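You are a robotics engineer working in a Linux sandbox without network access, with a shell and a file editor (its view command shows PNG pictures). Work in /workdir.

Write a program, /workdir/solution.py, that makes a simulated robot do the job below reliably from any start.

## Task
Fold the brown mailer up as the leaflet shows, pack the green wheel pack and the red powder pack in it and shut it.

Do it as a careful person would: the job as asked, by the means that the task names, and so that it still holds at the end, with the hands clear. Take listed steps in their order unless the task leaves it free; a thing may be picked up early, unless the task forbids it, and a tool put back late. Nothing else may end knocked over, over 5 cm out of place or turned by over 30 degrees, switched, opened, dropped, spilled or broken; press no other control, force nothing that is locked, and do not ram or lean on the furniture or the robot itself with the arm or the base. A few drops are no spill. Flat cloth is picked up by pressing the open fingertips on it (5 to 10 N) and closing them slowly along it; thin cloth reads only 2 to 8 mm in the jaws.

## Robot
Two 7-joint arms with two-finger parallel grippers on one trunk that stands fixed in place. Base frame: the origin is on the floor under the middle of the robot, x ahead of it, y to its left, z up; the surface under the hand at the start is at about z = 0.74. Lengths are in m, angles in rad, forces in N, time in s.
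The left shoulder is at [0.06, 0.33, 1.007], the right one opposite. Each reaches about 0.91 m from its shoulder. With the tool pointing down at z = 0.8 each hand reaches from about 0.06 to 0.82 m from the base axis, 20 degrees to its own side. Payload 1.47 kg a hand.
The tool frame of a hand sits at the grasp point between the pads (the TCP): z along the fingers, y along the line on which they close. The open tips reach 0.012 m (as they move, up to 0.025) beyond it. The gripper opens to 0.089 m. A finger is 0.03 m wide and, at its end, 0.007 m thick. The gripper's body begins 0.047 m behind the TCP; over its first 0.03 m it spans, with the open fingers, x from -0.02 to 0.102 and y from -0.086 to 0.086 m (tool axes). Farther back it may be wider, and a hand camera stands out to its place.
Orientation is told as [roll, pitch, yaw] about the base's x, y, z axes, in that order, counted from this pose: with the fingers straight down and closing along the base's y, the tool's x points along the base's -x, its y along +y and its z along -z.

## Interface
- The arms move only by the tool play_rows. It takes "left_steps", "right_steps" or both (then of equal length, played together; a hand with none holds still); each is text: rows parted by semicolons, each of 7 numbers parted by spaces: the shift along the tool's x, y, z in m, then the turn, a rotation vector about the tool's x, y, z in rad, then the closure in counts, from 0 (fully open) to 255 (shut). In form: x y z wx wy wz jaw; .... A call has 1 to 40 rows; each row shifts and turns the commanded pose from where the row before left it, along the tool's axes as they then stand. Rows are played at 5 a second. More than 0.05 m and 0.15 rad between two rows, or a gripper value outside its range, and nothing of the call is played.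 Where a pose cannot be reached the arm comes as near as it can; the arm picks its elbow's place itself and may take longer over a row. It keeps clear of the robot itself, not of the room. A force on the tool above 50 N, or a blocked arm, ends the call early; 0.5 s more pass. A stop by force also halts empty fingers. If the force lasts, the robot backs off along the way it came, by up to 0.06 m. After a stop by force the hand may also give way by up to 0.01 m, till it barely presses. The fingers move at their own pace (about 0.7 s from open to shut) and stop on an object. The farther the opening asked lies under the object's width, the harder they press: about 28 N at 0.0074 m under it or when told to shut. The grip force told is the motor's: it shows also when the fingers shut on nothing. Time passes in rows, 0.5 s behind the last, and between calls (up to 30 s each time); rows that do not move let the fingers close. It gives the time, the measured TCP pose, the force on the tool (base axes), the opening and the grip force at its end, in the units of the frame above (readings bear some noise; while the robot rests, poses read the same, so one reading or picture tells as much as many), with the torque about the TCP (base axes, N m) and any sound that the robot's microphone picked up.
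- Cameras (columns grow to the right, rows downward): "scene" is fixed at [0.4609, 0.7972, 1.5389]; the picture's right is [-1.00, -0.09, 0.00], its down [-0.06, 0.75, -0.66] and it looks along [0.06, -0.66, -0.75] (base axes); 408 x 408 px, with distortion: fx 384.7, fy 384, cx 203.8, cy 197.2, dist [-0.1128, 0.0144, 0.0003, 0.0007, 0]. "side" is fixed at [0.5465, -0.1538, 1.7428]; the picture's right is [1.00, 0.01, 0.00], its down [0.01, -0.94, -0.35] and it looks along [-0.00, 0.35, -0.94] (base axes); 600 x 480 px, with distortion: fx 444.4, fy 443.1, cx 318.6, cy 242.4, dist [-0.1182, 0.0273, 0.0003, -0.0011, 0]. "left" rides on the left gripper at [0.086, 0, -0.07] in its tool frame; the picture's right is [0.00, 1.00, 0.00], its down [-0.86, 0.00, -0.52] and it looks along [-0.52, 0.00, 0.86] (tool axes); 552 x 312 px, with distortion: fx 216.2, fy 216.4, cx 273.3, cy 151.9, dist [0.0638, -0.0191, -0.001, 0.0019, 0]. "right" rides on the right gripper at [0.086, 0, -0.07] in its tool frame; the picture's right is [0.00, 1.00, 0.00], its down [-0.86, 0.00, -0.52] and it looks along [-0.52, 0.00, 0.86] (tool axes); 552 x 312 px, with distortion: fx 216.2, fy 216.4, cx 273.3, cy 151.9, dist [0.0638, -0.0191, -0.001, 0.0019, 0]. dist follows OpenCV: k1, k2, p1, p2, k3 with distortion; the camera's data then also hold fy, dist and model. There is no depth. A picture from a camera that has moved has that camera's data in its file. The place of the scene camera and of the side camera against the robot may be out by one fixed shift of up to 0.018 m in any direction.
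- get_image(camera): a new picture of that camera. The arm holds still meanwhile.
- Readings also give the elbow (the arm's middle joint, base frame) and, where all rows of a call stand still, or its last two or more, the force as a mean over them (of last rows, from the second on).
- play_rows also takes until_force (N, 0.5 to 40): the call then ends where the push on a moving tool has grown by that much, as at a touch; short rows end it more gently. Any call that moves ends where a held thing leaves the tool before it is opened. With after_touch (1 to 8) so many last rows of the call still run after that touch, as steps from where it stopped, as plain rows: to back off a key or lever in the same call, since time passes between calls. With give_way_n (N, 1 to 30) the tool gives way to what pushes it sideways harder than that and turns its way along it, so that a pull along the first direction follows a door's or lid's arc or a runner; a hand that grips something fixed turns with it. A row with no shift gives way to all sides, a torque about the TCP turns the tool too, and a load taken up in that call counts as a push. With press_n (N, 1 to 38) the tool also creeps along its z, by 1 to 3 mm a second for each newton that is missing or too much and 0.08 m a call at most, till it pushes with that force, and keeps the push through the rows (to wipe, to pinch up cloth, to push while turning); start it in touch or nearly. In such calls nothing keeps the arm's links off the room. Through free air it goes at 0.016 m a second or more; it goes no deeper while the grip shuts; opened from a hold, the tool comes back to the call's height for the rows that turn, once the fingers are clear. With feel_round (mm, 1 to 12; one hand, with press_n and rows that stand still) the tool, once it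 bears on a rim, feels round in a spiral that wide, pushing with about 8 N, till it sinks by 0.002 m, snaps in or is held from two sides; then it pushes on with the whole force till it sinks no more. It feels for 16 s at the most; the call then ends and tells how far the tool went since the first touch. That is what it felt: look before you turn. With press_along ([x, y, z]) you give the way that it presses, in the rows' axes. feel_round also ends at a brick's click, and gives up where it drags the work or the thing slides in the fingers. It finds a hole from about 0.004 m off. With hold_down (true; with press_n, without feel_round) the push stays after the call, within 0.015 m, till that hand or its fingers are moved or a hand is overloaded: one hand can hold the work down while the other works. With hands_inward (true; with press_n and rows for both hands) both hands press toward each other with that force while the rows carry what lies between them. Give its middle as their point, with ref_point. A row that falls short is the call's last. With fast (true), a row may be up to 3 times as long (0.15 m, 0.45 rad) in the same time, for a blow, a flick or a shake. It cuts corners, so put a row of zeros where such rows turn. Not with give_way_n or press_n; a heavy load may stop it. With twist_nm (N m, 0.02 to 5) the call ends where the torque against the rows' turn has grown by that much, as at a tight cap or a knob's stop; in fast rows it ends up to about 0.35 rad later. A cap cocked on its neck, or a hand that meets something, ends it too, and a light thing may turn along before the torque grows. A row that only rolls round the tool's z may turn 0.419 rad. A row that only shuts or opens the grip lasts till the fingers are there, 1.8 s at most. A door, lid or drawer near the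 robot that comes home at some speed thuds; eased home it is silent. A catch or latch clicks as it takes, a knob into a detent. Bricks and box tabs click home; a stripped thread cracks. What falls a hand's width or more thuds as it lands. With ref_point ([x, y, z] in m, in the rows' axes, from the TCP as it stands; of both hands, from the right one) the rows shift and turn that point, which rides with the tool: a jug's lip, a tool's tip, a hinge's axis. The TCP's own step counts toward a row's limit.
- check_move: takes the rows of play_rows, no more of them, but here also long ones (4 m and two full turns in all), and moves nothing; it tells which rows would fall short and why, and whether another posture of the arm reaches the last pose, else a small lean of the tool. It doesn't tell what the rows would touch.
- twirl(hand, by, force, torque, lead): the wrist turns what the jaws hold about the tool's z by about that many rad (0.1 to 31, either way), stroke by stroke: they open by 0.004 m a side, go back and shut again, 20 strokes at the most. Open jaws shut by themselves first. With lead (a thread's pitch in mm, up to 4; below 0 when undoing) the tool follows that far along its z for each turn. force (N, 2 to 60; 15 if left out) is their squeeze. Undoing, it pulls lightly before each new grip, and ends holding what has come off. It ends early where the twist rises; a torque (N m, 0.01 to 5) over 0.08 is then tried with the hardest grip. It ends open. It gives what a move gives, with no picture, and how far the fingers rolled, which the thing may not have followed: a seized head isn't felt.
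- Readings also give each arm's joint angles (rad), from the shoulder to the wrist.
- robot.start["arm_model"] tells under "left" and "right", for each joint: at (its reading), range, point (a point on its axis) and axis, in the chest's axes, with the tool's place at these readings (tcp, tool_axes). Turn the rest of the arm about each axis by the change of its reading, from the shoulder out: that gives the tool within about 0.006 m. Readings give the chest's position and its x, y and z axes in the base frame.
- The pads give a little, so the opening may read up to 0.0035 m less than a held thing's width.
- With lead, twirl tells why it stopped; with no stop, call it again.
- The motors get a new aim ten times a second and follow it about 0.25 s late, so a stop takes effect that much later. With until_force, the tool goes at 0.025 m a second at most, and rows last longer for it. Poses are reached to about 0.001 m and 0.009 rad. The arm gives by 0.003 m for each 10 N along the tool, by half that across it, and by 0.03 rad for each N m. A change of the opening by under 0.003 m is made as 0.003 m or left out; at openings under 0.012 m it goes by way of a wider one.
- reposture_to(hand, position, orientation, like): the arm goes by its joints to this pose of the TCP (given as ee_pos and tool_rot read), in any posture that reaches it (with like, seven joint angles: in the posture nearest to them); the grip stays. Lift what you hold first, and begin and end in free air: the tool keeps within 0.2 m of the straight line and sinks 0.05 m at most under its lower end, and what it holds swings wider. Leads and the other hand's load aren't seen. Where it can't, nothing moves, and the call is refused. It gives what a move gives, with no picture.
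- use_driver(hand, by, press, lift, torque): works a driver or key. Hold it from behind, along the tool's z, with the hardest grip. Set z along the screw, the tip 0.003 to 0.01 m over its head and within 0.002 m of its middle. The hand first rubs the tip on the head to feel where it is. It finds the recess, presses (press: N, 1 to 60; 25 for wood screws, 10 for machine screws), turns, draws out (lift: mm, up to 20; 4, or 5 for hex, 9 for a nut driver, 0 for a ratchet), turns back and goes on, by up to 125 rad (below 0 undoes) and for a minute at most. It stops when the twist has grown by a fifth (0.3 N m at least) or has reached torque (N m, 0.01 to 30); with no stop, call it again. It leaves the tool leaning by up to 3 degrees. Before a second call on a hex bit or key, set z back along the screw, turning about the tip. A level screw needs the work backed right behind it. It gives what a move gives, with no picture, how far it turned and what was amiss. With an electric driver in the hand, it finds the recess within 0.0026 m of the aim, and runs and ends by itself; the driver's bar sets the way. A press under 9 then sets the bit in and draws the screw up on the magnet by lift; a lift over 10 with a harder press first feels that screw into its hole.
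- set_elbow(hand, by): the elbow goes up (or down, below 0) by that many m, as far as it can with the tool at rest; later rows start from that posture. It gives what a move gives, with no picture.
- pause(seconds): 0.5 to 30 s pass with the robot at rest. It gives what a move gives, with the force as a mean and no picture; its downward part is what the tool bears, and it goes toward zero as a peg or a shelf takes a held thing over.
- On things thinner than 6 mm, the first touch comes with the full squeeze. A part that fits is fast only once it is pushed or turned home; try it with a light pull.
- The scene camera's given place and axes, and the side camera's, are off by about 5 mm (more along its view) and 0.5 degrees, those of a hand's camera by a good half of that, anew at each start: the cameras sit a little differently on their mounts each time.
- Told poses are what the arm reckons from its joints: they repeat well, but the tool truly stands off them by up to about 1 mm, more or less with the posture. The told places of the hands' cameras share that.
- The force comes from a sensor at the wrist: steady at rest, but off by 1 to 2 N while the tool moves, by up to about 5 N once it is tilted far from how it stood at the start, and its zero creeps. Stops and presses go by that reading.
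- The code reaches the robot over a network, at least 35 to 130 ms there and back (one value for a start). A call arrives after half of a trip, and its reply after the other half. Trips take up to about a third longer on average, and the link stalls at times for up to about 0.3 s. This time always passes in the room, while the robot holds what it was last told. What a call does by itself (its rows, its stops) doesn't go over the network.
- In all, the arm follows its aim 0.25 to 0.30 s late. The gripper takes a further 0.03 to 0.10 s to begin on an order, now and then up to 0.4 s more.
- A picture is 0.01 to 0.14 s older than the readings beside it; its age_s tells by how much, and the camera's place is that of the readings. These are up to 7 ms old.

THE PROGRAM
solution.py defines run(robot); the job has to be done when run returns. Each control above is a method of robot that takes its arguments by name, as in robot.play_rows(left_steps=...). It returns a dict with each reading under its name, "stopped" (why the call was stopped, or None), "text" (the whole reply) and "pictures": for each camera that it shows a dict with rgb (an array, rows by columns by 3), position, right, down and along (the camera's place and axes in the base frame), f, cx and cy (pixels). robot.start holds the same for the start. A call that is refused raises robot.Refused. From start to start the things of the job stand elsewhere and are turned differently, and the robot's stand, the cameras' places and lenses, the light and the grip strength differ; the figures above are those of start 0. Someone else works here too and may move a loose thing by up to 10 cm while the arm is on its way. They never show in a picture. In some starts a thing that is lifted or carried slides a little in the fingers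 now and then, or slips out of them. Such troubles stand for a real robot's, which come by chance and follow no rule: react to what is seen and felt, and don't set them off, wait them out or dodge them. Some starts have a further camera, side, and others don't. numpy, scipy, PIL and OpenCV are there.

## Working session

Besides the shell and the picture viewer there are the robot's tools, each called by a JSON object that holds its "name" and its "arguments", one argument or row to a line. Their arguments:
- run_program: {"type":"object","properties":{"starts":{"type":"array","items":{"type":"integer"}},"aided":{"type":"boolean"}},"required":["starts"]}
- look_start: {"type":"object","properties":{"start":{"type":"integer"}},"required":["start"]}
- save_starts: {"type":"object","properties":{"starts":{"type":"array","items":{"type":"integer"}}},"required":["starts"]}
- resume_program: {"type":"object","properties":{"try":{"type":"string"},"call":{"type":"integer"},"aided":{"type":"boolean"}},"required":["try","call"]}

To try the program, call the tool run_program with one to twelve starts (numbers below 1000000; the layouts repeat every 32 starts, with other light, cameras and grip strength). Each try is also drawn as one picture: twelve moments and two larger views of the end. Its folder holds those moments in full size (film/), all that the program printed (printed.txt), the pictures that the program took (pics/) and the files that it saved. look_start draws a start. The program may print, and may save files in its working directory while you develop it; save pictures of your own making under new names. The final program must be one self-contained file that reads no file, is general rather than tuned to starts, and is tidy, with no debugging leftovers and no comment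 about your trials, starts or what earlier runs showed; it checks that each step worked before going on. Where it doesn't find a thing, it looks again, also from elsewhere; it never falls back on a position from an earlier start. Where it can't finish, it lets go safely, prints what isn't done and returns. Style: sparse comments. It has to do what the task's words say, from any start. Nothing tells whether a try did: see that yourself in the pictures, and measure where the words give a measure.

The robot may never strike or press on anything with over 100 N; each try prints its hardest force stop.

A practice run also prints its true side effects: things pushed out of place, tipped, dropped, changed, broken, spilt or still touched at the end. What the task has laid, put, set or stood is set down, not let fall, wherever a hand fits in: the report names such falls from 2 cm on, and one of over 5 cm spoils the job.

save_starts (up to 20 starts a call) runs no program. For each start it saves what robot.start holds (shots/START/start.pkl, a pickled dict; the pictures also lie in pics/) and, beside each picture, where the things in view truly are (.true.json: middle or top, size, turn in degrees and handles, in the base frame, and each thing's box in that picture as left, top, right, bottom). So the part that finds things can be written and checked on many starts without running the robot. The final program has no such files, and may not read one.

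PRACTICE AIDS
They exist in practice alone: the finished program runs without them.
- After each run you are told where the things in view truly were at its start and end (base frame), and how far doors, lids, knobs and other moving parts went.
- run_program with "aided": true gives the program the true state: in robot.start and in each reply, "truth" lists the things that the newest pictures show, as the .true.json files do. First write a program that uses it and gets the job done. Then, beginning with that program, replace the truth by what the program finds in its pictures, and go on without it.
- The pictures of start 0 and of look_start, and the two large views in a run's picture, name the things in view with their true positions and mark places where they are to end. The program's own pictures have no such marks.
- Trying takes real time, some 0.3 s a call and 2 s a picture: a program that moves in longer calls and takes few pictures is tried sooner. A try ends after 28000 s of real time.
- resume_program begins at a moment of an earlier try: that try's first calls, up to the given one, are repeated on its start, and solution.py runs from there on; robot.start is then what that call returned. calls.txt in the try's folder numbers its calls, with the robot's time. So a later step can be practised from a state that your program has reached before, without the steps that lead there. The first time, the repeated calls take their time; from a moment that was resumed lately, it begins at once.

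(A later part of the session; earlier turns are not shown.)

```bash
cd /workdir && cat final.sh && cat solution.py | sed -n 1,420p
```

```text
#!/bin/bash
cd /workdir; cat src/[a-g]_*.py > solution.py; python3 -c "import solution"; wc -l solution.py; grep -n "open(\|truth\|pickle" solution.py
"""Folds a roll-end tuck-top mailer from its flat blank, packs two packs in it and shuts it.

Lengths are in mm and angles in degrees. The mailer's own frame lies under the middle of
its floor, with x toward the right side wall, y toward the lid and z up.
"""
from collections import defaultdict, namedtuple
from contextlib import suppress
from functools import partial

import cv2
import numpy as np
from numpy.lib.stride_tricks import sliding_window_view
from scipy.spatial.transform import Rotation

HANDS = ("left", "right")
SIDE = {"left": -1, "right": 1}
OTHER = {"left": "right", "right": "left"}
TABLE = 740.0
OPEN = 88.8
X, Y, UP = np.eye(3)

Pose = namedtuple("Pose", "p R gap")
ramp = np.interp


class Trouble(Exception):
    """A step did not work."""


def sn(a):
    return np.sin(np.radians(a))


def cs(a):
    return np.cos(np.radians(a))


def wrap(a):
    return (a + 180) % 360 - 180


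def norm(v):
    return float(np.linalg.norm(v))


def vec(*values):
    return np.array(values, float)


def rot(axis, a):
    return cv2.Rodrigues(np.asarray(axis, float) * np.radians(a))[0]


def rotvec(R):
    return Rotation.from_matrix(R).as_rotvec()


def facing(direction):
    """Tool axes with the fingers down and the camera toward a level direction."""
    x = np.asarray(direction, float) / norm(direction)
    return np.column_stack([x, np.cross(-UP, x), -UP])


def shifted(pose, by):
    return pose._replace(p=pose.p + by)


def reach(gap):
    """How far the fingertips stand beyond the TCP at this opening."""
    return np.sqrt(55 ** 2 - (gap / 2 - 9.3) ** 2) - 30


class Place:
    """A frame that lies on the table."""

    def __init__(self, x, y, yaw):
        self.o, self.yaw, self.R = vec(x, y, TABLE), yaw, rot(UP, yaw)

    def p(self, *point):
        return self.o + self.R @ vec(*point)

    def v(self, *direction):
        return self.R @ vec(*direction)

    def local(self, point):
        return (point - self.o) @ self.R

    def toward(self, goal, share):
        """The place that far along the way to goal, turning about the middle of the blank."""
        yaw = self.yaw + share * wrap(goal.yaw - self.yaw)
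        o = self.p(0, 60, 0) * (1 - share) + goal.p(0, 60, 0) * share - rot(UP, yaw) @ (0, 60, 0)
        return Place(o[0], o[1], yaw)


# ---------------------------------------------------------------- the arms

HOME_AXES = np.diag([-1., 1., -1.])


class Chain:
    """An arm's kinematics, to choose the posture in which it takes a pose."""

    def __init__(self, start, hand):
        model, chest = start["arm_model"][hand], np.array(start["chest position"])
        self.zero, self.limits = np.array(model["at"]), np.array(model["range"])
        self.points, self.tcp = (np.array(model["point"]) + chest) * 1000, (np.array(model["tcp"]) + chest) * 1000
        self.axes = [np.array(axis) / norm(axis) for axis in model["axis"]]
        self.tool = Rotation.from_matrix(np.array(model["tool_axes"]).T).as_matrix()

    def forward(self, joints):
        R, t, points, axes = np.eye(3), np.zeros(3), [], []
        for axis, point, change in zip(self.axes, self.points, joints - self.zero):
            points.append(R @ point + t)
            axes.append(R @ axis)
            turn = rot(axis, np.degrees(change))
            R, t = R @ turn, t + R @ (point - turn @ point)
        return R @ self.tcp + t, R @ self.tool, np.array(points), np.array(axes)

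    def inverse(self, pose, joints):
        for _ in range(40):
            p, R, points, axes = self.forward(joints)
            error = np.r_[pose.p - p, 300 * cv2.Rodrigues(pose.R @ R.T)[0].ravel()]
            if norm(error) < 0.1:
                break
            J = np.vstack([np.cross(axes, p - points).T, 300 * axes.T])
            step = J.T @ np.linalg.solve(J @ J.T + 100 * np.eye(6), error)
            joints = np.clip(joints + step * min(1, 0.25 / abs(step).max()), *self.limits.T)
        return joints, norm(error)

    def posture(self, pose, wrists=(-2, 0, 2), twist=0):
        """Joint angles with the elbow up and the upper arm twisted so, and what is then left of the way to the pose."""
        out = pose.p - self.points[0]
        results = []
        for wrist in wrists:
            joints = vec(np.arctan2(out[1], out[0]) * np.sign(self.axes[0][2]) - twist, 0.2, twist, 1.7, 0, 1.2, wrist)
            for _ in range(6):
                joints[2] += 0.7 * (twist - joints[2])
                joints, error = self.inverse(pose, joints)
            results.append((joints, error))
        return min(results, key=lambda r: r[1] + abs(r[0][2] - twist) + 0.3 * abs(r[0][4]) + 0.1 * abs(r[0][6]))


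class Arms:
    """Moves by poses in the base frame."""

    def __init__(self, robot):
        self.robot, self.reply, self.clicks = robot, robot.start, 0
        self.chains = {hand: Chain(robot.start, hand) for hand in HANDS}
        self.aim = {hand: self.pose(hand) for hand in HANDS}

    def pose(self, hand):
        R = Rotation.from_euler("xyz", self.reply[hand + "_tool_rot"]).as_matrix() @ HOME_AXES
        return Pose(np.array(self.reply[hand + "_ee_pos"]) * 1000, R, self.reply[hand + "_grip_width"] * 1000)

    def force(self, hand):
        return np.array(self.reply[hand + "_force"], float)

    def elbow(self, hand):
        return np.array(self.reply[hand + "_elbow"]) * 1000

    def wrist(self, hand):
        return self.reply[hand + "_joint angles"][6]

    def rows(self, hand, poses):
        before, rows = self.aim[hand], []
        for pose in poses:
            numbers = *(pose.p - before.p) @ before.R / 1000, *rotvec(before.R.T @ pose.R)
            closure = int(np.clip(round(255 * (1 - pose.gap / OPEN)), 0, 255))
            rows.append(" ".join(f"{v:.6f}" for v in numbers) + f" {closure}")
            before = pose
        return "; ".join(rows)

    def divided(self, hand, poses, step):
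        before, way = self.aim[hand], []
        for pose in poses:
            turn = np.degrees(rotvec(before.R.T @ pose.R))
            n = max(1, int(np.ceil(max(norm(pose.p - before.p) / step, norm(turn) / 8.02) - 1e-6)))
            way += [Pose(before.p + (pose.p - before.p) * i / n, before.R @ rot(turn, i / n), pose.gap)
                    for i in range(1, n + 1)]
            before = pose
        return way

    def play(self, ways, step=40, **options):
        """Moves the hands through their poses. Tells whether they were stopped on the way."""
        ways = {hand: self.divided(hand, poses, step) for hand, poses in ways.items()}
        length = max(map(len, ways.values()))
        ways = {hand: way + way[-1:] * (length - len(way)) for hand, way in ways.items()}
        for i in range(0, length, 40):
            self.reply = self.robot.play_rows(
                **{hand + "_steps": self.rows(hand, way[i:i + 40]) for hand, way in ways.items()}, **options)
            stopped, short = self.reply["stopped"], "short by" in self.reply["text"]
            self.clicks += self.reply["text"].count("click")
            for hand, way in ways.items():
                aim, now = way[i:i + 40][-1], self.pose(hand)
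                if stopped or short or "press_n" in options:
                    aim = now._replace(gap=aim.gap)
                elif norm(self.force(hand)) < 1.5:
                    aim = Pose(aim.p + 0.4 * (now.p - aim.p), aim.R @ rot(np.degrees(rotvec(aim.R.T @ now.R)), 0.3),
                               aim.gap)
                self.aim[hand] = aim
            if stopped and "held thing" in stopped:
                done = max(min(range(i, min(length, i + 40)), key=lambda k: norm(way[k].p - self.aim[hand].p))
                           for hand, way in ways.items())
                return self.play({hand: way[done:] for hand, way in ways.items()}, step, **options)
            if short:
                raise Trouble("a pose was out of reach")
            if stopped and "until_force" not in options:
                raise Trouble(f"the arm was stopped ({stopped})")
            if stopped:
                return True
        return False

    def move(self, hand, *poses, **options):
        return self.play({hand: poses}, **options)

    def shift(self, hand, by, **options):
        return self.move(hand, shifted(self.aim[hand], by), **options)

    def grip(self, hand, gap):
        self.move(hand, *[self.aim[hand]._replace(gap=gap)] * 3)

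    def swing(self, hand, pose, **posture):
        """Goes to a pose in free air by the joints, so that the wrist may unwind."""
        joints, _ = self.chains[hand].posture(pose, **posture)
        angles = Rotation.from_matrix(pose.R @ HOME_AXES.T).as_euler("xyz")
        self.reply = self.robot.reposture_to(hand=hand, position=(pose.p / 1000).tolist(),
                                             orientation=angles.tolist(), like=joints.tolist())
        if self.reply["stopped"]:
            self.aim[hand] = self.pose(hand)._replace(gap=self.aim[hand].gap)
            raise Trouble(f"the arm was stopped ({self.reply['stopped']})")
        self.aim[hand] = pose._replace(gap=self.aim[hand].gap)

    def touch(self, hand, depth, force=2.5):
        return self.shift(hand, -depth * UP, until_force=force, step=2)

    def pushing(self, hand, force, direction):
        return dict(press_n=force, press_along=(direction @ self.aim[hand].R).tolist())

    def hold_down(self, hand, force):
        """Presses straight down and keeps the push, with no load to the side."""
        unloaded = self.force(hand)
        if not self.touch(hand, 20):
            raise Trouble("nothing was felt under the hand")
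        sideways = np.zeros(3)
        for rows in (7, 4, 4, 4):
            self.move(hand, *[shifted(self.aim[hand], sideways / 4)] * rows, hold_down=True,
                      **self.pushing(hand, force, -UP))
            sideways = (self.force(hand) - unloaded) * (1, 1, 0)
            if norm(sideways) < 1.5:
                break

    def wait(self, seconds):
        self.reply = self.robot.pause(seconds=seconds)


# ---------------------------------------------------------------- the mailer

Panel = namedtuple("Panel", "parent crease axis corners rim tangents")


def panel(parent, crease, axis, outline):
    outline = np.array(outline, float)
    rim, tangents = [], []
    for a, b in zip(outline, np.roll(outline, -1, 0)):
        n = max(1, round(norm(b - a) / 6))
        rim += [a + (b - a) * (i + .5) / n for i in range(n)]
        tangents += [(*(b - a) / norm(b - a), 0)] * n

    def faces(points):
        return np.array([(x, y, z) for z in (-1.5, 1.5) for x, y in points])

    return Panel(parent, vec(*crease, 0), vec(*axis, 0), faces(outline), faces(rim), np.array(tangents * 2))


def blank():
    """The panels as they lie flat, each after the one that it hangs on."""
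    def whole(half):
        return half + [(-x, y) for x, y in half[::-1]]

    corner = [(45.5 + 22 * cs(a), 256.5 + 22 * sn(a)) for a in (0, 22, 45, 68, 90)]
    panels = {"floor": panel(None, (0, 0), (1, 0), whole([(83.3, -54), (83.3, 54)])),
              "front": panel("floor", (0, -54), (-1, 0), whole([(81, -54), (81, -116.7), (10, -116.7), (6, -108)])),
              "back": panel("floor", (0, 54), (1, 0), whole([(81, 54), (81, 117)])),
              "lid": panel("back", (0, 117), (1, 0), whole([(72.5, 117), (72.5, 222)])),
              "tuck": panel("lid", (0, 222), (1, 0), whole([(67.5, 222)] + corner))}
    ear = [(80, 58), (127, 58), (130, 61), (130, 98.7), (106, 112.8), (80, 114.7)]
    tabbed = [(153, 51.3), (214.3, 48.2), (214.3, 37), (217, 36), (217, 19), (214.3, 18)]
    sides = {"front ear": ("front", [(x, -y) for x, y in ear]),
             "back ear": ("back", ear),
             "wing": ("lid", [(72, 118.5), (87, 123.3), (101.5, 133), (114.6, 147.5), (125.7, 164.2), (125.7, 195.7), (72, 215)]),
             "outer": ("floor", [(83.3, -55.3), (146.3, -55.3), (146.3, 55.3), (83.3, 55.3)]),
             "top": ("outer", [(146.3, -51.5), (153, -51.5), (153, 51.5), (146.3, 51.5)]),
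             "inner": ("top", [(x, -y) for x, y in tabbed] + tabbed[::-1])}
    for hand, s in SIDE.items():
        for name, (parent, outline) in sides.items():
            parent = (hand, parent) if parent in sides else parent
            panels[hand, name] = panel(parent, (s * outline[0][0], 0), (0, -s), [(s * x, y) for x, y in outline])
    return panels


PANELS = blank()


def panel_frames(state):
    """Where each panel's flat coordinates lie in the base frame; state holds the place and the folds."""
    frames = {None: (rot(UP, state["yaw"]), vec(state["x"], state["y"], TABLE + 1.5))}
    for name, part in PANELS.items():
        R, t = frames[part.parent]
        fold = rot(part.axis, state[name])
        frames[name] = R @ fold, t + R @ (part.crease - fold @ part.crease)
    return [(part, *frames[name]) for name, part in PANELS.items()]


def rim_points(state, along=0):
    return np.vstack([(part.rim + along * part.tangents) @ R.T + t for part, R, t in panel_frames(state)])


def solids(state):
    return [part.corners @ R.T + t for part, R, t in panel_frames(state)]


def cuboid(x, y, z):
    return np.array([(a, b, c) for a in x for b in y for c in z], float)


# ---------------------------------------------------------------- seeing

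CARD_TINT = 0.39        # log(red / blue) of the card against the table


def arm_solids(pose, elbow):
    """Convex pieces that cover a hand and its forearm."""
    tip, half = reach(pose.gap), pose.gap / 2
    parts = [cuboid((-75, 40), (-50, 50), (-150, -68))]
    for s in (-1, 1):
        parts.append(cuboid((-16, 16), (s * half, s * (half + 11)), (tip + 1, tip - 36)))
        parts.append(np.vstack([cuboid((-20, 20), (s * half, s * (half + 18)), (tip - 36,)),
                                cuboid((-20, 20), (s * half / 2, s * (half + 28)), (tip - 61,))]))
        parts.append(cuboid((-20, 20), (0, s * (half + 36)), (tip - 66, -70)))
    parts += [cuboid((-55, 55), (-55, 55), (z, z - 60)) for z in (-150, -210, -270)]
    parts.append(cuboid((37, 106), (-23, 23), (-150, -53)))
    parts = [points @ pose.R.T + pose.p for points in parts]
    return parts + [c + cuboid(*[(-60, 60)] * 3) for c in np.linspace(pose.p - 300 * pose.R[:, 2], elbow, 6)]


class View:
    """A picture of a hand's camera, sorted into card, not card and unknown."""

    def __init__(self, picture, hand, hidden, table_colour=None, edge=460):
        self.hand = hand
        self.p = np.array(picture["position"]) * 1000
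        self.R = np.column_stack([picture[axis] for axis in ("right", "down", "along")])
        self.f, self.c = vec(picture["f"], picture.get("fy", picture["f"])), vec(picture["cx"], picture["cy"])
        self.shape = picture["rgb"].shape[:2]
        K = np.array([[self.f[0], 0, self.c[0]], [0, self.f[1], self.c[1]], [0, 0, 1]])
        rgb = cv2.undistort(np.float32(picture["rgb"]), K, np.array(picture.get("dist", np.zeros(5))))
        rgb = cv2.GaussianBlur(rgb, (0, 0), 0.6) + 1
        self.free = self.draw([s for s in hidden if self.depth(s).min() > 20], defaultdict(float)) == 0
        self.free = cv2.erode(np.uint8(self.free & (rgb.max(2) > 12)), np.ones((7, 7)), borderValue=0) > 0

        rows, columns = np.indices(self.shape)
        self.ground = self.on_plane(np.dstack([columns, rows]), TABLE, defaultdict(float))
        x, y = self.ground[..., 0], self.ground[..., 1]
        self.over_floor = x < edge + 8
        self.over_table = ~self.over_floor & (x < 780) & (abs(y) < 530)
        colour = np.log(rgb[..., :2] / rgb[..., 1:])
        self.table_colour = self.plain_colour(colour, rgb) if table_colour is None else table_colour
        red, yellow = np.moveaxis(colour - self.table_colour, 2, 0)
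        self.brightness = np.log(rgb.mean(2))
        self.hue = 0.6 * red - 0.4 * yellow
        self.card = np.float32(np.clip((red + yellow) / CARD_TINT, 0, 1))
        self.bare = np.float32(rgb[..., 2] - rgb[..., 0] * np.exp(-CARD_TINT - self.table_colour.sum()))
        self.known = self.free & (abs(self.hue) < 0.09) & (rgb.max(2) > 35)
        self.evidence = np.where(self.card > 0.6, self.over_table, -1. * (self.card < 0.4)) * self.known

    def plain_colour(self, colour, rgb):
        """The table's colour: the commonest one that is not the card's."""
        sample = colour[self.free & self.over_table & (rgb.max(2) > 50)]
        tint = sample.sum(1)
        table = tint < np.percentile(tint, 25) + CARD_TINT / 3
        return np.median(sample[table], 0)

    def axes(self, state):
        error = vec(*(state[self.hand, i] for i in range(6)))
        return self.p + self.R @ error[:3], self.R @ rot(error[3:], 1)

    def depth(self, points):
        return (points - self.p) @ self.R[:, 2]

    def project(self, points, state):
        p, R = self.axes(state)
        q = (points - p) @ R
        return q[..., :2] / np.maximum(q[..., 2:], 15) * self.f + self.c

    def on_plane(self, pixels, z, state):
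        p, R = self.axes(state)
        rays = ((pixels - self.c) / self.f) @ R[:, :2].T + R[:, 2]
        return p + rays * (z - p[2]) / np.minimum(rays[..., 2:], -1e-3)

    def draw(self, pieces, state, scale=1):
        mask = np.zeros((self.shape[0] * scale, self.shape[1] * scale), np.uint8)
        for points in pieces:
            pixels = (self.project(points, state) + .5) * scale - .5
            cv2.fillConvexPoly(mask, cv2.convexHull(np.int32(np.round(pixels * 8))), 1, shift=3)
        return mask

    def lookup(self, image, pixels, scale=1):
        u, v = np.moveaxis(np.int32((pixels + .5) * scale + 1), -1, 0)
        return np.pad(image, 1)[np.clip(v, 0, image.shape[0] + 1), np.clip(u, 0, image.shape[1] + 1)]

    def edges(self, state, span):
        """The rim points on the model's outline, their normals, and how far off the card's edge is seen."""
        pixels = self.project(rim_points(state), state)
        normals = (self.project(rim_points(state, 1), state) - pixels) @ [[0, 1], [-1, 0]]
        normals /= np.linalg.norm(normals, axis=1, keepdims=True) + 1e-9
        mask = self.draw(solids(state), state, 3)
        normals[self.lookup(mask, pixels + 0.7 * normals, 3) > 0] *= -1
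        inside = [self.lookup(mask, pixels + d * normals, 3) > 0 for d in (-2.5, -1, 0.7, 2, 3.5)]
        visible = self.lookup(self.known, pixels) & ~self.lookup(self.over_floor, pixels + 3 * normals)
        chosen = np.flatnonzero(inside[0] & inside[1] & ~np.any(inside[2:], 0) & visible)
```

```bash
cd /workdir && sed -n 420,900p solution.py
```

```text
        chosen = np.flatnonzero(inside[0] & inside[1] & ~np.any(inside[2:], 0) & visible)
        if not len(chosen):
            return chosen, normals[chosen], np.zeros(0)
        steps = np.arange(-span - 3, span + 3.1, .5)
        lines = np.float32(pixels[chosen, None] + steps[:, None] * normals[chosen, None])
        known = self.lookup(self.known, lines)
        card, bare = (sliding_window_view(np.where(known, cv2.remap(image, lines, None, cv2.INTER_LINEAR), np.nan), 13, 1)
                      for image in (self.card, self.bare))
        inner, outer = bare[..., :2].mean(2), bare[..., -2:].mean(2)
        offsets = steps[6:-6] + (6.5 - 13 * (bare.mean(2) - inner) / np.maximum(outer - inner, 1)) / 2
        drop = card[..., :3].mean(2) - card[..., -3:].mean(2)
        fits = (drop > 0.55) & (abs(offsets - steps[6:-6]) < 0.3)
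        nearest = np.where(fits, abs(offsets), np.inf).argmin(1)
        rows = np.arange(len(chosen))
        return chosen, normals[chosen], np.where(fits[rows, nearest], offsets[rows, nearest], np.nan)


def table_edge(views):
    """The x of the table's front edge."""
    xs, votes = [], []
    for view in views:
        x, y = view.ground[..., 0], view.ground[..., 1]
        plain = view.known & (view.card < 0.4)
        plain &= view.brightness > np.median(view.brightness[plain & view.over_table]) - 0.45
        chosen = view.free & (x > 200) & (x < 520) & (abs(y) < 420)
        xs.append(x[chosen])
        votes.append(np.where(plain[chosen], 1, -0.25))
    xs, votes = np.concatenate(xs), np.concatenate(votes)
    return max(range(220, 480, 2), key=lambda edge: votes[xs > edge].sum())


def fit(views, state, spreads, spans=(16, 10, 6, 4, 3, 3)):
    """Moves the values named in spreads until the model's outline lies on the card's edges."""
    keys, prior, state = list(spreads), state, state.copy()
    stiffness = np.diag([spreads[k] ** -2. for k in keys])
    for span in spans:
        trials = [defaultdict(float, {**state, k: state[k] + 0.1}) for k in keys]
        here, moved = rim_points(state), [rim_points(trial) for trial in trials]
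        rows, gaps = [], []
        for view in views:
            chosen, normals, offsets = view.edges(state, span)
            seen = np.isfinite(offsets)
            chosen, base = chosen[seen], view.project(here[chosen[seen]], state)
            rows.append(np.column_stack([((view.project(points[chosen], trial) - base) * normals[seen]).sum(1) / 0.1
                                         for points, trial in zip(moved, trials)]))
            gaps.append(offsets[seen])
        J, gaps = np.vstack(rows), np.concatenate(gaps)
        pull = stiffness @ [prior[k] - state[k] for k in keys]
        step = np.zeros(len(keys))
        for _ in range(5):
            weighted = J.T / (1 + ((gaps - J @ step) / (span / 4)) ** 2) ** 2 / 2
            step = np.linalg.solve(weighted @ J + stiffness, weighted @ gaps + pull)
        for k, change in zip(keys, step):
            state[k] += change
    return state


def agreement(views, state):
    """The share of the model's outline that lies on an edge, and how many points of it do."""
    offsets = np.concatenate([view.edges(state, 3)[2] for view in views])
    good = int((abs(offsets) < 1.5).sum())
    return good / max(1, len(offsets)), good


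def coverage(views, state):
    return sum(view.evidence[view.draw(solids(state), state) > 0].sum() for view in views)


def scan(views, state, name, angles):
    """The fold that covers most card and least table; of equals, the one nearest to that expected."""
    return max(angles, key=lambda a: coverage(views, defaultdict(float, {**state, name: a})) - abs(a - state[name]))


def search(views, state, centre, radius, turn):
    """Places round centre at which the model falls on card, best first."""
    level = defaultdict(float, {**state, "x": 0, "y": 0, "yaw": 0})
    points = np.vstack([(s - s.mean(0)) * k + s.mean(0) for s in solids(level) for k in (.85, .4)])[::2]
    rng = np.random.default_rng(0)
    places = centre + rng.uniform(-1, 1, (12000, 3)) * (radius, radius, turn)
    for spread in (12, 6, 3, 0):
        x, y, c, s = places[:, :1], places[:, 1:2], cs(places[:, 2:]), sn(places[:, 2:])
        world = np.dstack([x + c * points[:, 0] - s * points[:, 1], y + s * points[:, 0] + c * points[:, 1],
                           np.broadcast_to(points[:, 2], (len(places), len(points)))])
        score = sum(view.lookup(view.evidence, view.project(world, state)).sum(1) for view in views)
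        best = []
        for place in places[np.argsort(-score)[:1500]]:
            if len(best) < 8 and all(norm((place - b) * (1, 1, 2)) > 40 for b in best):
                best.append(place)
        places = np.repeat(best, 150, 0) + rng.normal(0, 1, (150 * len(best), 3)) * (spread, spread, spread / 2)
    return [defaultdict(float, {**state, "x": x, "y": y, "yaw": wrap(yaw)}) for x, y, yaw in best[:3]]


Pack = namedtuple("Pack", "name length width height hue")
PACKS = {"right": Pack("red powder pack", 72, 42, 18, 0.2), "left": Pack("green wheel pack", 80, 48, 20, -0.13)}


def find_pack(view, state, pack):
    """Where a pack lies, from its coloured sides and the band and print on its top, and how many pixels tell so."""
    x, y = view.ground[..., 0], view.ground[..., 1]
    colour = np.float32(view.hue / pack.hue * (view.free & (view.card > 0.2) & (x > 250) & (x < 800) & (abs(y) < 620)))
    colour = cv2.morphologyEx(cv2.morphologyEx(colour, cv2.MORPH_OPEN, np.ones((2, 2))), cv2.MORPH_CLOSE, np.ones((5, 5)))
    count, _, stats, centres = cv2.connectedComponentsWithStats(np.uint8(colour > 1))
    contrast = cv2.morphologyEx(view.brightness, cv2.MORPH_GRADIENT, np.ones((5, 5)))
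    evidence = np.float32(np.dstack([np.clip(2 * colour - 1, -1, 1), np.minimum(contrast, 0.5)]) * view.free[..., None])
    padded = np.pad(evidence, ((60, 60), (60, 60), (0, 0)))
    length, width = (-pack.length / 2, pack.length / 2), (-pack.width / 2, pack.width / 2)
    shapes = cuboid(length, width, (0, pack.height)), cuboid(length, (width[0] + 11.5, width[1]), (pack.height,))

    def drawn(guess):
        """The coloured and the printed part."""
        place = Place(*guess)
        whole, printed = (view.draw([points @ place.R.T + place.o], state) for points in shapes)
        return np.dstack([whole > printed, printed > 0])

    def score(guess):
        return evidence[drawn(guess)].sum()

    def matched(pixel, yaw):
        for _ in range(2):
            template = np.float32(drawn((*view.on_plane(pixel, TABLE + pack.height, state)[:2], yaw)))
            pixel = pixel + cv2.minMaxLoc(cv2.matchTemplate(padded, template, cv2.TM_CCORR))[3] - 60
        return vec(*view.on_plane(pixel, TABLE + pack.height, state)[:2], yaw)

    def improved(guess):
        for step in (4, 2, 1):
            for _ in range(8):
                better = max([guess, *(guess + step * d for d in np.vstack([np.eye(3), -np.eye(3)]))], key=score)
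                if better is guess:
                    break
                guess = better
        return guess

    blobs = 1 + np.argsort(-stats[1:count, cv2.CC_STAT_AREA])[:2]
    guesses = [matched(centres[blob], yaw) for blob in blobs for yaw in range(0, 360, 15)]
    for guess in sorted(map(improved, sorted(guesses, key=score)[-4:]), key=score, reverse=True):
        coloured = evidence[drawn(guess)[..., 0], 0]
        if coloured.sum() > max(25, 0.3 * len(coloured)):
            return Place(*guess), coloured.sum()
    return None, 0


# ---------------------------------------------------------------- paths
# They are told for the right hand in the mailer's frame; the left hand mirrors them.

def tool(camera, out=0, forward=0):
    """Tool axes. The camera stands behind (0), inside (90), in front (180) or outside (-90); the wrist leans."""
    return rot(X, forward) @ rot(Y, out) @ facing((-sn(camera), cs(camera), 0))


def tip(point, R, gap=0, offset=(0, 0, 0)):
    """The pose that puts the middle of the fingertips, or a point offset from it, at point."""
    return Pose(vec(*point) - R @ (vec(*offset) + (0, 0, reach(gap))), R, gap)


def tip_of(pose, offset=(0, 0, 0)):
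    return pose.p + pose.R @ (vec(*offset) + (0, 0, reach(pose.gap)))


def steps(*marks):
    """Values from mark to mark: first, step, next mark, step, ..., last."""
    spans = zip(marks[::2], marks[1::2], marks[2::2])
    return [v for a, step, b in spans for v in np.arange(a, b - step / 100, step)] + [marks[-1]]


REST = tip((130, -20, 190), tool(-90, 4))
SIGHT = tip((150, 0, 145), tool(-90, 25), OPEN)
ASIDE = (270, -20, 170)

Hold = namedtuple("Hold", "point R gap force")
HOLD_MIDDLE = Hold((5, 15, 3), tool(-90, 18, -5), 0, 22)
HOLD_FLAP = Hold((170, 0, 3), tool(-90, 10), 64, 20)
HOLD_FLOOR = Hold((35, 0, 3), tool(-90, 6), 0, 20)
HOLD_WALL = Hold((87, -8, 65), tool(-90, 8, 3), 0, 18)
HOLD_TRAY = Hold((91.5, 0, 64), tool(-90, 22), 0, 22)


def pad(outward, point, lean, roll=0, yaw=0, along=0, up=0):
    """The outer finger's pad of the open hand at a panel's edge, which faces outward."""
    edge = np.cross(UP, outward)
    R = rot(UP, -yaw) @ rot(edge, lean) @ rot(outward, -roll) @ facing(edge)
    return tip(point, R, 50, (-along, 25, -up))


def pry_path(outward, edge, length, top):
    """One corner of the pad lifts the edge by friction, then the other corner gets under it."""
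    def arc(z):
        return z * UP - outward * (length - np.sqrt(length ** 2 - z ** 2))

    way = [pad(outward, edge + arc(z), ramp(z, [2, 13], [6, 16]), ramp(z, [2, 13], [0, 18]), 5, 14)
           for z in steps(1.3, 1.3, 13)]
    way += [pad(outward, edge + arc(13), 16, 18, yaw, 14) for yaw in (3.3, 1.5)]
    low = tip_of(way[-1], (14, 25, -6)) - arc(9)
    way += [pad(outward, low + arc(9), 16, 18, yaw, -14, 6) for yaw in (-0.7, -3)]
    return way + [pad(outward, low + arc(z), ramp(z, [9, 20], [16, 30]), ramp(z, [12, top], [18, 6]), -3, -14, 6)
                  for z in np.arange(10.4, top + 0.1, 1.45)]


def on_panel(crease, outward, angle, distance):
    """A point of the outer face of a panel that is folded up by angle."""
    return (outward * (crease + distance * cs(angle) + 1.5 * sn(angle))
            + UP * (1.5 + distance * sn(angle) - 1.5 * cs(angle)))


def front_pose(angle):
    across = X * ramp(angle, [30, 90], [43, 58])
    if angle <= 60:
        return pad(-Y, across + on_panel(54, -Y, angle, 62.7), 30, up=ramp(angle, [30, 45], [6, 9]))
    return pad(-Y, across + on_panel(54, -Y, angle, 53.7), 30)


def flap_pose(angle):
    if angle <= 60:
        return pad(X, on_panel(83.3, X, angle, 130), 30, up=ramp(angle, [15, 40], [6, 13]))
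    return pad(X, on_panel(83.3, X, angle, 117), 30)


WING_NORMAL = vec(0.34, 0.94, 0) / norm((0.34, 0.94))
WING_CORNER = (-15, -5.5, 0)
WING_EDGE = vec(78.7, 212.9, 0.6)


def wing_tool(yaw, back=0, roll=0):
    return rot(UP, yaw) @ rot(np.cross(UP, WING_NORMAL), back) @ rot(WING_NORMAL, roll) @ facing(WING_NORMAL)


def wing_edge_pose(edge, wall, lid, R, below=0, into=0):
    """A fingertip's corner at the wing's far edge, with the back wall and the lid folded by these angles."""
    x, y, z = edge
    return tip((x, 54 + 63 * cs(wall) + (y - 117) * cs(wall + lid) - into,
                z + 63 * sn(wall) + (y - 117) * sn(wall + lid) - below), R, 0, WING_CORNER)


def back_pose(edge, wall, lid, below=None, into=None):
    angle = wall + lid
    R = wing_tool(ramp(angle, [30, 70], [-4, 15]), ramp(angle, [40, 90], [15, 5]), 32)
    return wing_edge_pose(edge, wall, lid, R, ramp(angle, [50, 90], [0, 8]) if below is None else below,
                          ramp(angle, [16, 30], [0.7, 0]) if into is None else into)


def behind(point, normal, R):
    """The shut fingers' inner edge pushing on a face with that normal."""
    return tip(point, R, 0, (-15, -6 * np.clip(4 * normal @ R[:, 1], -1, 1), 0))


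def ear_pose(end, wall, angle, clear=0):
    """end is 1 for the back ear and -1 for the front ear; wall is the fold of the wall that it hangs on."""
    if end > 0:
        R = tool(-90, ramp(angle, [66, 102], [35, 21]), ramp(angle, [10, 55, 100, 144], [0, 28, 28, 22]))
    else:
        R = tool(-90, 18, ramp(angle, [60, 120], [0, -6]))
    upward, inward = vec(0, end * cs(wall), sn(wall)), vec(0, -end * sn(wall), cs(wall))
    along, normal = X * cs(angle) + inward * sn(angle), X * sn(angle) - inward * cs(angle)
    return behind(vec(80, end * 54, 1.5) + upward * ramp(angle, [30, 100], [24 + 2 * end, 17])
                  + along * ramp(angle, [60, 100, 140], [34, 36, 38]) + normal * (1.5 + clear), normal, R)


def lead(x, z, out, gap, yaw=0):
    """The inner finger's pad at the side wall, the other finger outside it."""
    return tip((x, -12, z), tool(180 + yaw, out, 7), gap, (0, gap / 2, 0))


def upright_pose(angle):
    return lead(92.3 + 132 * cs(angle), ramp(angle, [30, 60, 80, 90], [56, 104, 114, 113]), 8, 66,
                ramp(angle, [40, 80], [-22, 0]))


def roll_pose(angle):
    """The inner finger rolls the inner wall over the outer one, which the other finger backs."""
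    distance = ramp(angle, [0, 60, 90, 135, 158, 180], [42, 52, 55, 53, 58, 51])
    x = 83.3 - 6.7 * sn(angle / 2) - distance * sn(angle) + 1.5 * cs(angle) + ramp(angle, [80, 100], [6, 0])
    z = (64.5 + 6.7 * cs(angle / 2) + distance * cs(angle) + 1.5 * sn(angle)
         + ramp(angle, [0, 60, 120, 180], [0, 2, 2, 0]))
    gap = ramp(angle, [90, 150, 160, 180], [4, 6, 5, -1]) + 86 - x if angle >= 90 else 66
    return lead(x, z, ramp(angle, [105, 155, 160, 180], [9, -7, -7, 3]), gap)


def curled_pose(angle, gap, clear=0):
    """The outer finger raises a side wall that has sprung back; the inner one stays over its inner wall."""
    return tip(on_panel(83.3, X, angle, 58) + (clear, -12, 0), tool(180 + ramp(angle, [50, 90], [-20, -8]), 16, 4), gap, (0, -gap / 2, 0))


def ears_pose(z, lean, gap):
    """The pads on either side of the free ends of both ears."""
    return tip((81, ramp(z, [25, 90], [2, -18]), z), tool(180, 0, lean))._replace(gap=gap)


PACK_LEAN = 15


def put_pose(pack, z, gap, aside=0):
    """Over the hand's half of the tray; the wrist leans in, so that the knuckles clear the side wall."""
    point = ramp(z, [30, 100], [31, 20]) + aside, ramp(z, [20, 60, 100], [3, -3, -15]), z
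    return tip(point, tool(180, -16, PACK_LEAN), pack.width)._replace(gap=gap)


def pinch_pose(height, gap, wall, clear=0):
    """The fingers on either side of the front wall, which is folded by that angle."""
    return tip((32, -54 - height * cs(wall) - clear, height * sn(wall)), tool(-90, 18, 90 - wall))._replace(gap=gap)


def wing_pose(angle, clear=0):
    R = tool(-90, ramp(angle, [30, 100], [25, 15]), ramp(angle, [10, 55, 110, 156], [0, 14, 14, 25]))
    along, normal = vec(cs(angle), -sn(angle), 0), vec(sn(angle), cs(angle), 0)
    crease = vec(72, ramp(angle, [0, 24, 90, 150], [56, 50, 53, 60]), 114)
    return behind(crease + 42 * along + normal * (1.5 + clear), normal, R)


def on_lid(ajar, distance):
    """(y, z) of a point on the outside of the lid, which stands ajar by that angle."""
    return vec(54 - distance * cs(ajar) + 1.5 * sn(ajar), 64.5 + distance * sn(ajar) + 1.5 * cs(ajar))


def on_tuck(ajar, fold, distance):
    a = ajar - fold
    return vec(54 - 105 * cs(ajar) - distance * cs(a) + 1.5 * sn(a), 64.5 + 105 * sn(ajar) + distance * sn(a) + 1.5 * cs(a))


def heel(point, lean=0):
    """The back edge of the shut fingertips at (y, z)."""
    return tip((8, *point), tool(0, 8, lean), 0, (15, 0, 0))


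def tuck_edge_pose(fold):
    ajar = ramp(fold, [44, 64, 78, 88, 98, 115, 132], [3, 11, 20, 30, 39, 44, 48])
    return heel(on_tuck(ajar, fold, 57) - (0, 10), ramp(fold, [90, 132], [0, 10]))


def astride(front, back):
    """One fingertip at each of two points (y, z)."""
    d = back - front
    return tip((5, *front), tool(-90, 18, np.degrees(np.arctan2(d[1], d[0]))), norm(d), (15, norm(d) / 2, 0))


def squeeze_pose(ajar, fold):
    return astride(on_tuck(ajar, fold, 34), on_lid(ajar, 70))


def shut_pose(ajar):
    return astride(on_lid(ajar, 70) + (-66, ramp(ajar, [0, 24], [4, -12])), on_lid(ajar, 70))


# ---------------------------------------------------------------- the job

WORK = Place(480, 0, -90)
CLOSING = Place(570, 0, -90)
SHOULDERS = {"left": vec(60, 330), "right": vec(60, -330)}
NOOKS = [((130, -55.3), (-130, 55.3)), ((-130, -55.3), (130, 55.3)), ((-130, -55.3), (72, 215)), ((130, -55.3), (-72, 215))]
PLACE_KEYS = ("x", "y", "yaw")


def elbow_room(points):
    """By how much both hands could be farther out, and nearer to the other arm, over these points of the table."""
    left, right = (np.linspace(SHOULDERS[h], points[h][:2], 20) for h in HANDS)
    return min(700 - norm(left[-1] - left[0]), 700 - norm(right[-1] - right[0]),
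               np.linalg.norm(left[:, None] - right, axis=2).min() - 200)


def plan_stroke(start, goal):
    """A nook of the blank's outline for each hand, the axis along which they turn it, and the share of the way."""
    options, turn = [], wrap(goal.yaw - start.yaw)
    for pair in NOOKS + [pair[::-1] for pair in NOOKS]:
        nooks, axis = dict(zip(HANDS, np.array(pair))), int(turn * np.prod(pair[0]) < 0)
        span = abs(nooks["left"] - nooks["right"])
        leverage = min(1, span[1 - axis] / span[axis])
        for share in (1, 0.8, 0.6, 0.4, 0.2):
            room = min(elbow_room({h: start.toward(goal, s).p(*(n + 12 * np.sign(n)), 0) for h, n in nooks.items()})
                       for s in np.linspace(0, share, 6))
            if room > 0 and abs(turn) * share < (85 if leverage > 0.5 else 12):
                options.append((share + room / 1000 + leverage / 3, nooks, np.eye(3)[axis], share))
    if not options:
        raise Trouble("the blank lies out of reach")
    return max(options, key=lambda option: option[0])[1:]


def in_the_way(points, pose):
    """Whether a hand that comes down to this pose would meet any of the points that stand off the table."""
    x, y, z = ((points[points[:, 2] > TABLE + 8] - pose.p) @ pose.R).T
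    return np.any((abs(y) < pose.gap / 2 + ramp(-z, [-25, 20, 45], [16, 24, 52])) & (z < reach(pose.gap) + 8)
                  & (x > ramp(-z, [55, 65], [-28, -80])) & (x < ramp(-z, [40, 50], [28, 114])))


class Hand:
    """One hand, moved by poses in the mailer's frame as the right hand sees it."""

    def __init__(self, job, name):
        self.job, self.arms, self.name, self.holding = job, job.arms, name, None
        self.mirror, self.flip = np.diag([SIDE[name], 1., 1.]), np.diag([1., SIDE[name], 1.])

    def direction(self, v):
        return self.job.box.R @ self.mirror @ v

    def world(self, pose):
        return Pose(self.job.box.o + self.direction(pose.p), self.direction(pose.R) @ self.flip, pose.gap)

    def pose(self):
        now, box = self.arms.pose(self.name), self.job.box
        return Pose(self.mirror @ box.local(now.p), self.mirror @ box.R.T @ now.R @ self.flip, self.arms.aim[self.name].gap)

    def opening(self):
        return self.arms.pose(self.name).gap

    def move(self, *poses, **options):
        return self.arms.move(self.name, *map(self.world, poses), **options)

    def push(self, poses, force, direction):
        self.move(*poses, **self.arms.pushing(self.name, force, self.direction(direction)))

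    def shift(self, *by):
        self.arms.shift(self.name, self.direction(vec(*by)))

    def swing(self, pose, **posture):
        self.arms.swing(self.name, self.world(pose), **posture)

    def turn_to(self, pose):
        """From rest, turns the camera to the front, clear of the lid."""
        self.move(tip(ASIDE, REST.R))
        self.swing(pose, wrists=(-2.5,))

    def touch(self, depth, force=2.5):
        return self.arms.touch(self.name, depth, force)

    def find_table(self, offset):
        """From 5 mm above, the height at which that point of the tips meets the table, if it lies under them."""
        return tip_of(self.pose(), offset)[2] if self.touch(8) else 0.7

    def rest(self):
        """Goes up and to where its camera overlooks the mailer."""
        self.holding = None
        now = self.pose()
        if norm(now.p - REST.p) < 15 and now.R[:, 0] @ REST.R[:, 0] > 0.99:
            return
        raised = shifted(now, UP * max(0, 170 - tip_of(now)[2]))
        if abs(self.arms.wrist(self.name) - 1.5) < 1.6 and norm(rotvec(now.R.T @ REST.R)) < 2:
            self.move(raised, REST)
        else:
            self.move(raised)
            self.swing(tip(ASIDE, facing(now.R[:, 0] * (1, 1, 0))), wrists=(self.arms.wrist(self.name),))
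            self.swing(tip(ASIDE, REST.R))
            self.move(REST)

    def let_go(self):
        """Frees the fingers from what they grip, and lifts them."""
        if self.opening() > self.arms.aim[self.name].gap + 2:
            if self.holding == "pack":
                self.touch(200, 4)
            self.arms.grip(self.name, min(OPEN, self.opening() + 16))
        self.holding = None
        self.shift(0, 0, max(0, 170 - tip_of(self.pose())[2]))

    def hold(self, hold):
        if self.holding is hold:
            return
        self.rest()
        x, y, z = hold.point
        self.swing(tip((x / 2 + 45, y, 150), hold.R))
        self.move(*(tip((x, y, height), hold.R, hold.gap) for height in (max(100, z + 30), z + 11)))
        self.arms.hold_down(self.name, hold.force)
        self.holding = hold


class Job:
    def __init__(self, robot):
        self.robot, self.arms = robot, Arms(robot)
        self.left, self.right = self.hands = [Hand(self, name) for name in HANDS]
        self.state, self.colours, self.packs = defaultdict(float), {}, {}
        self.edge, self.site = 460, WORK

    @property
    def box(self):
        return Place(*(self.state[k] for k in PLACE_KEYS))

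    def other(self, hand):
        return self.left if hand is self.right else self.right

    # Looking

    def view(self, name):
        picture = self.robot.get_image(camera=name)["pictures"][name]
        hidden = [part for h in HANDS for part in arm_solids(self.arms.pose(h), self.arms.elbow(h))]
        view = View(picture, name, hidden, self.colours.get(name), self.edge)
        self.colours[name] = view.table_colour
```

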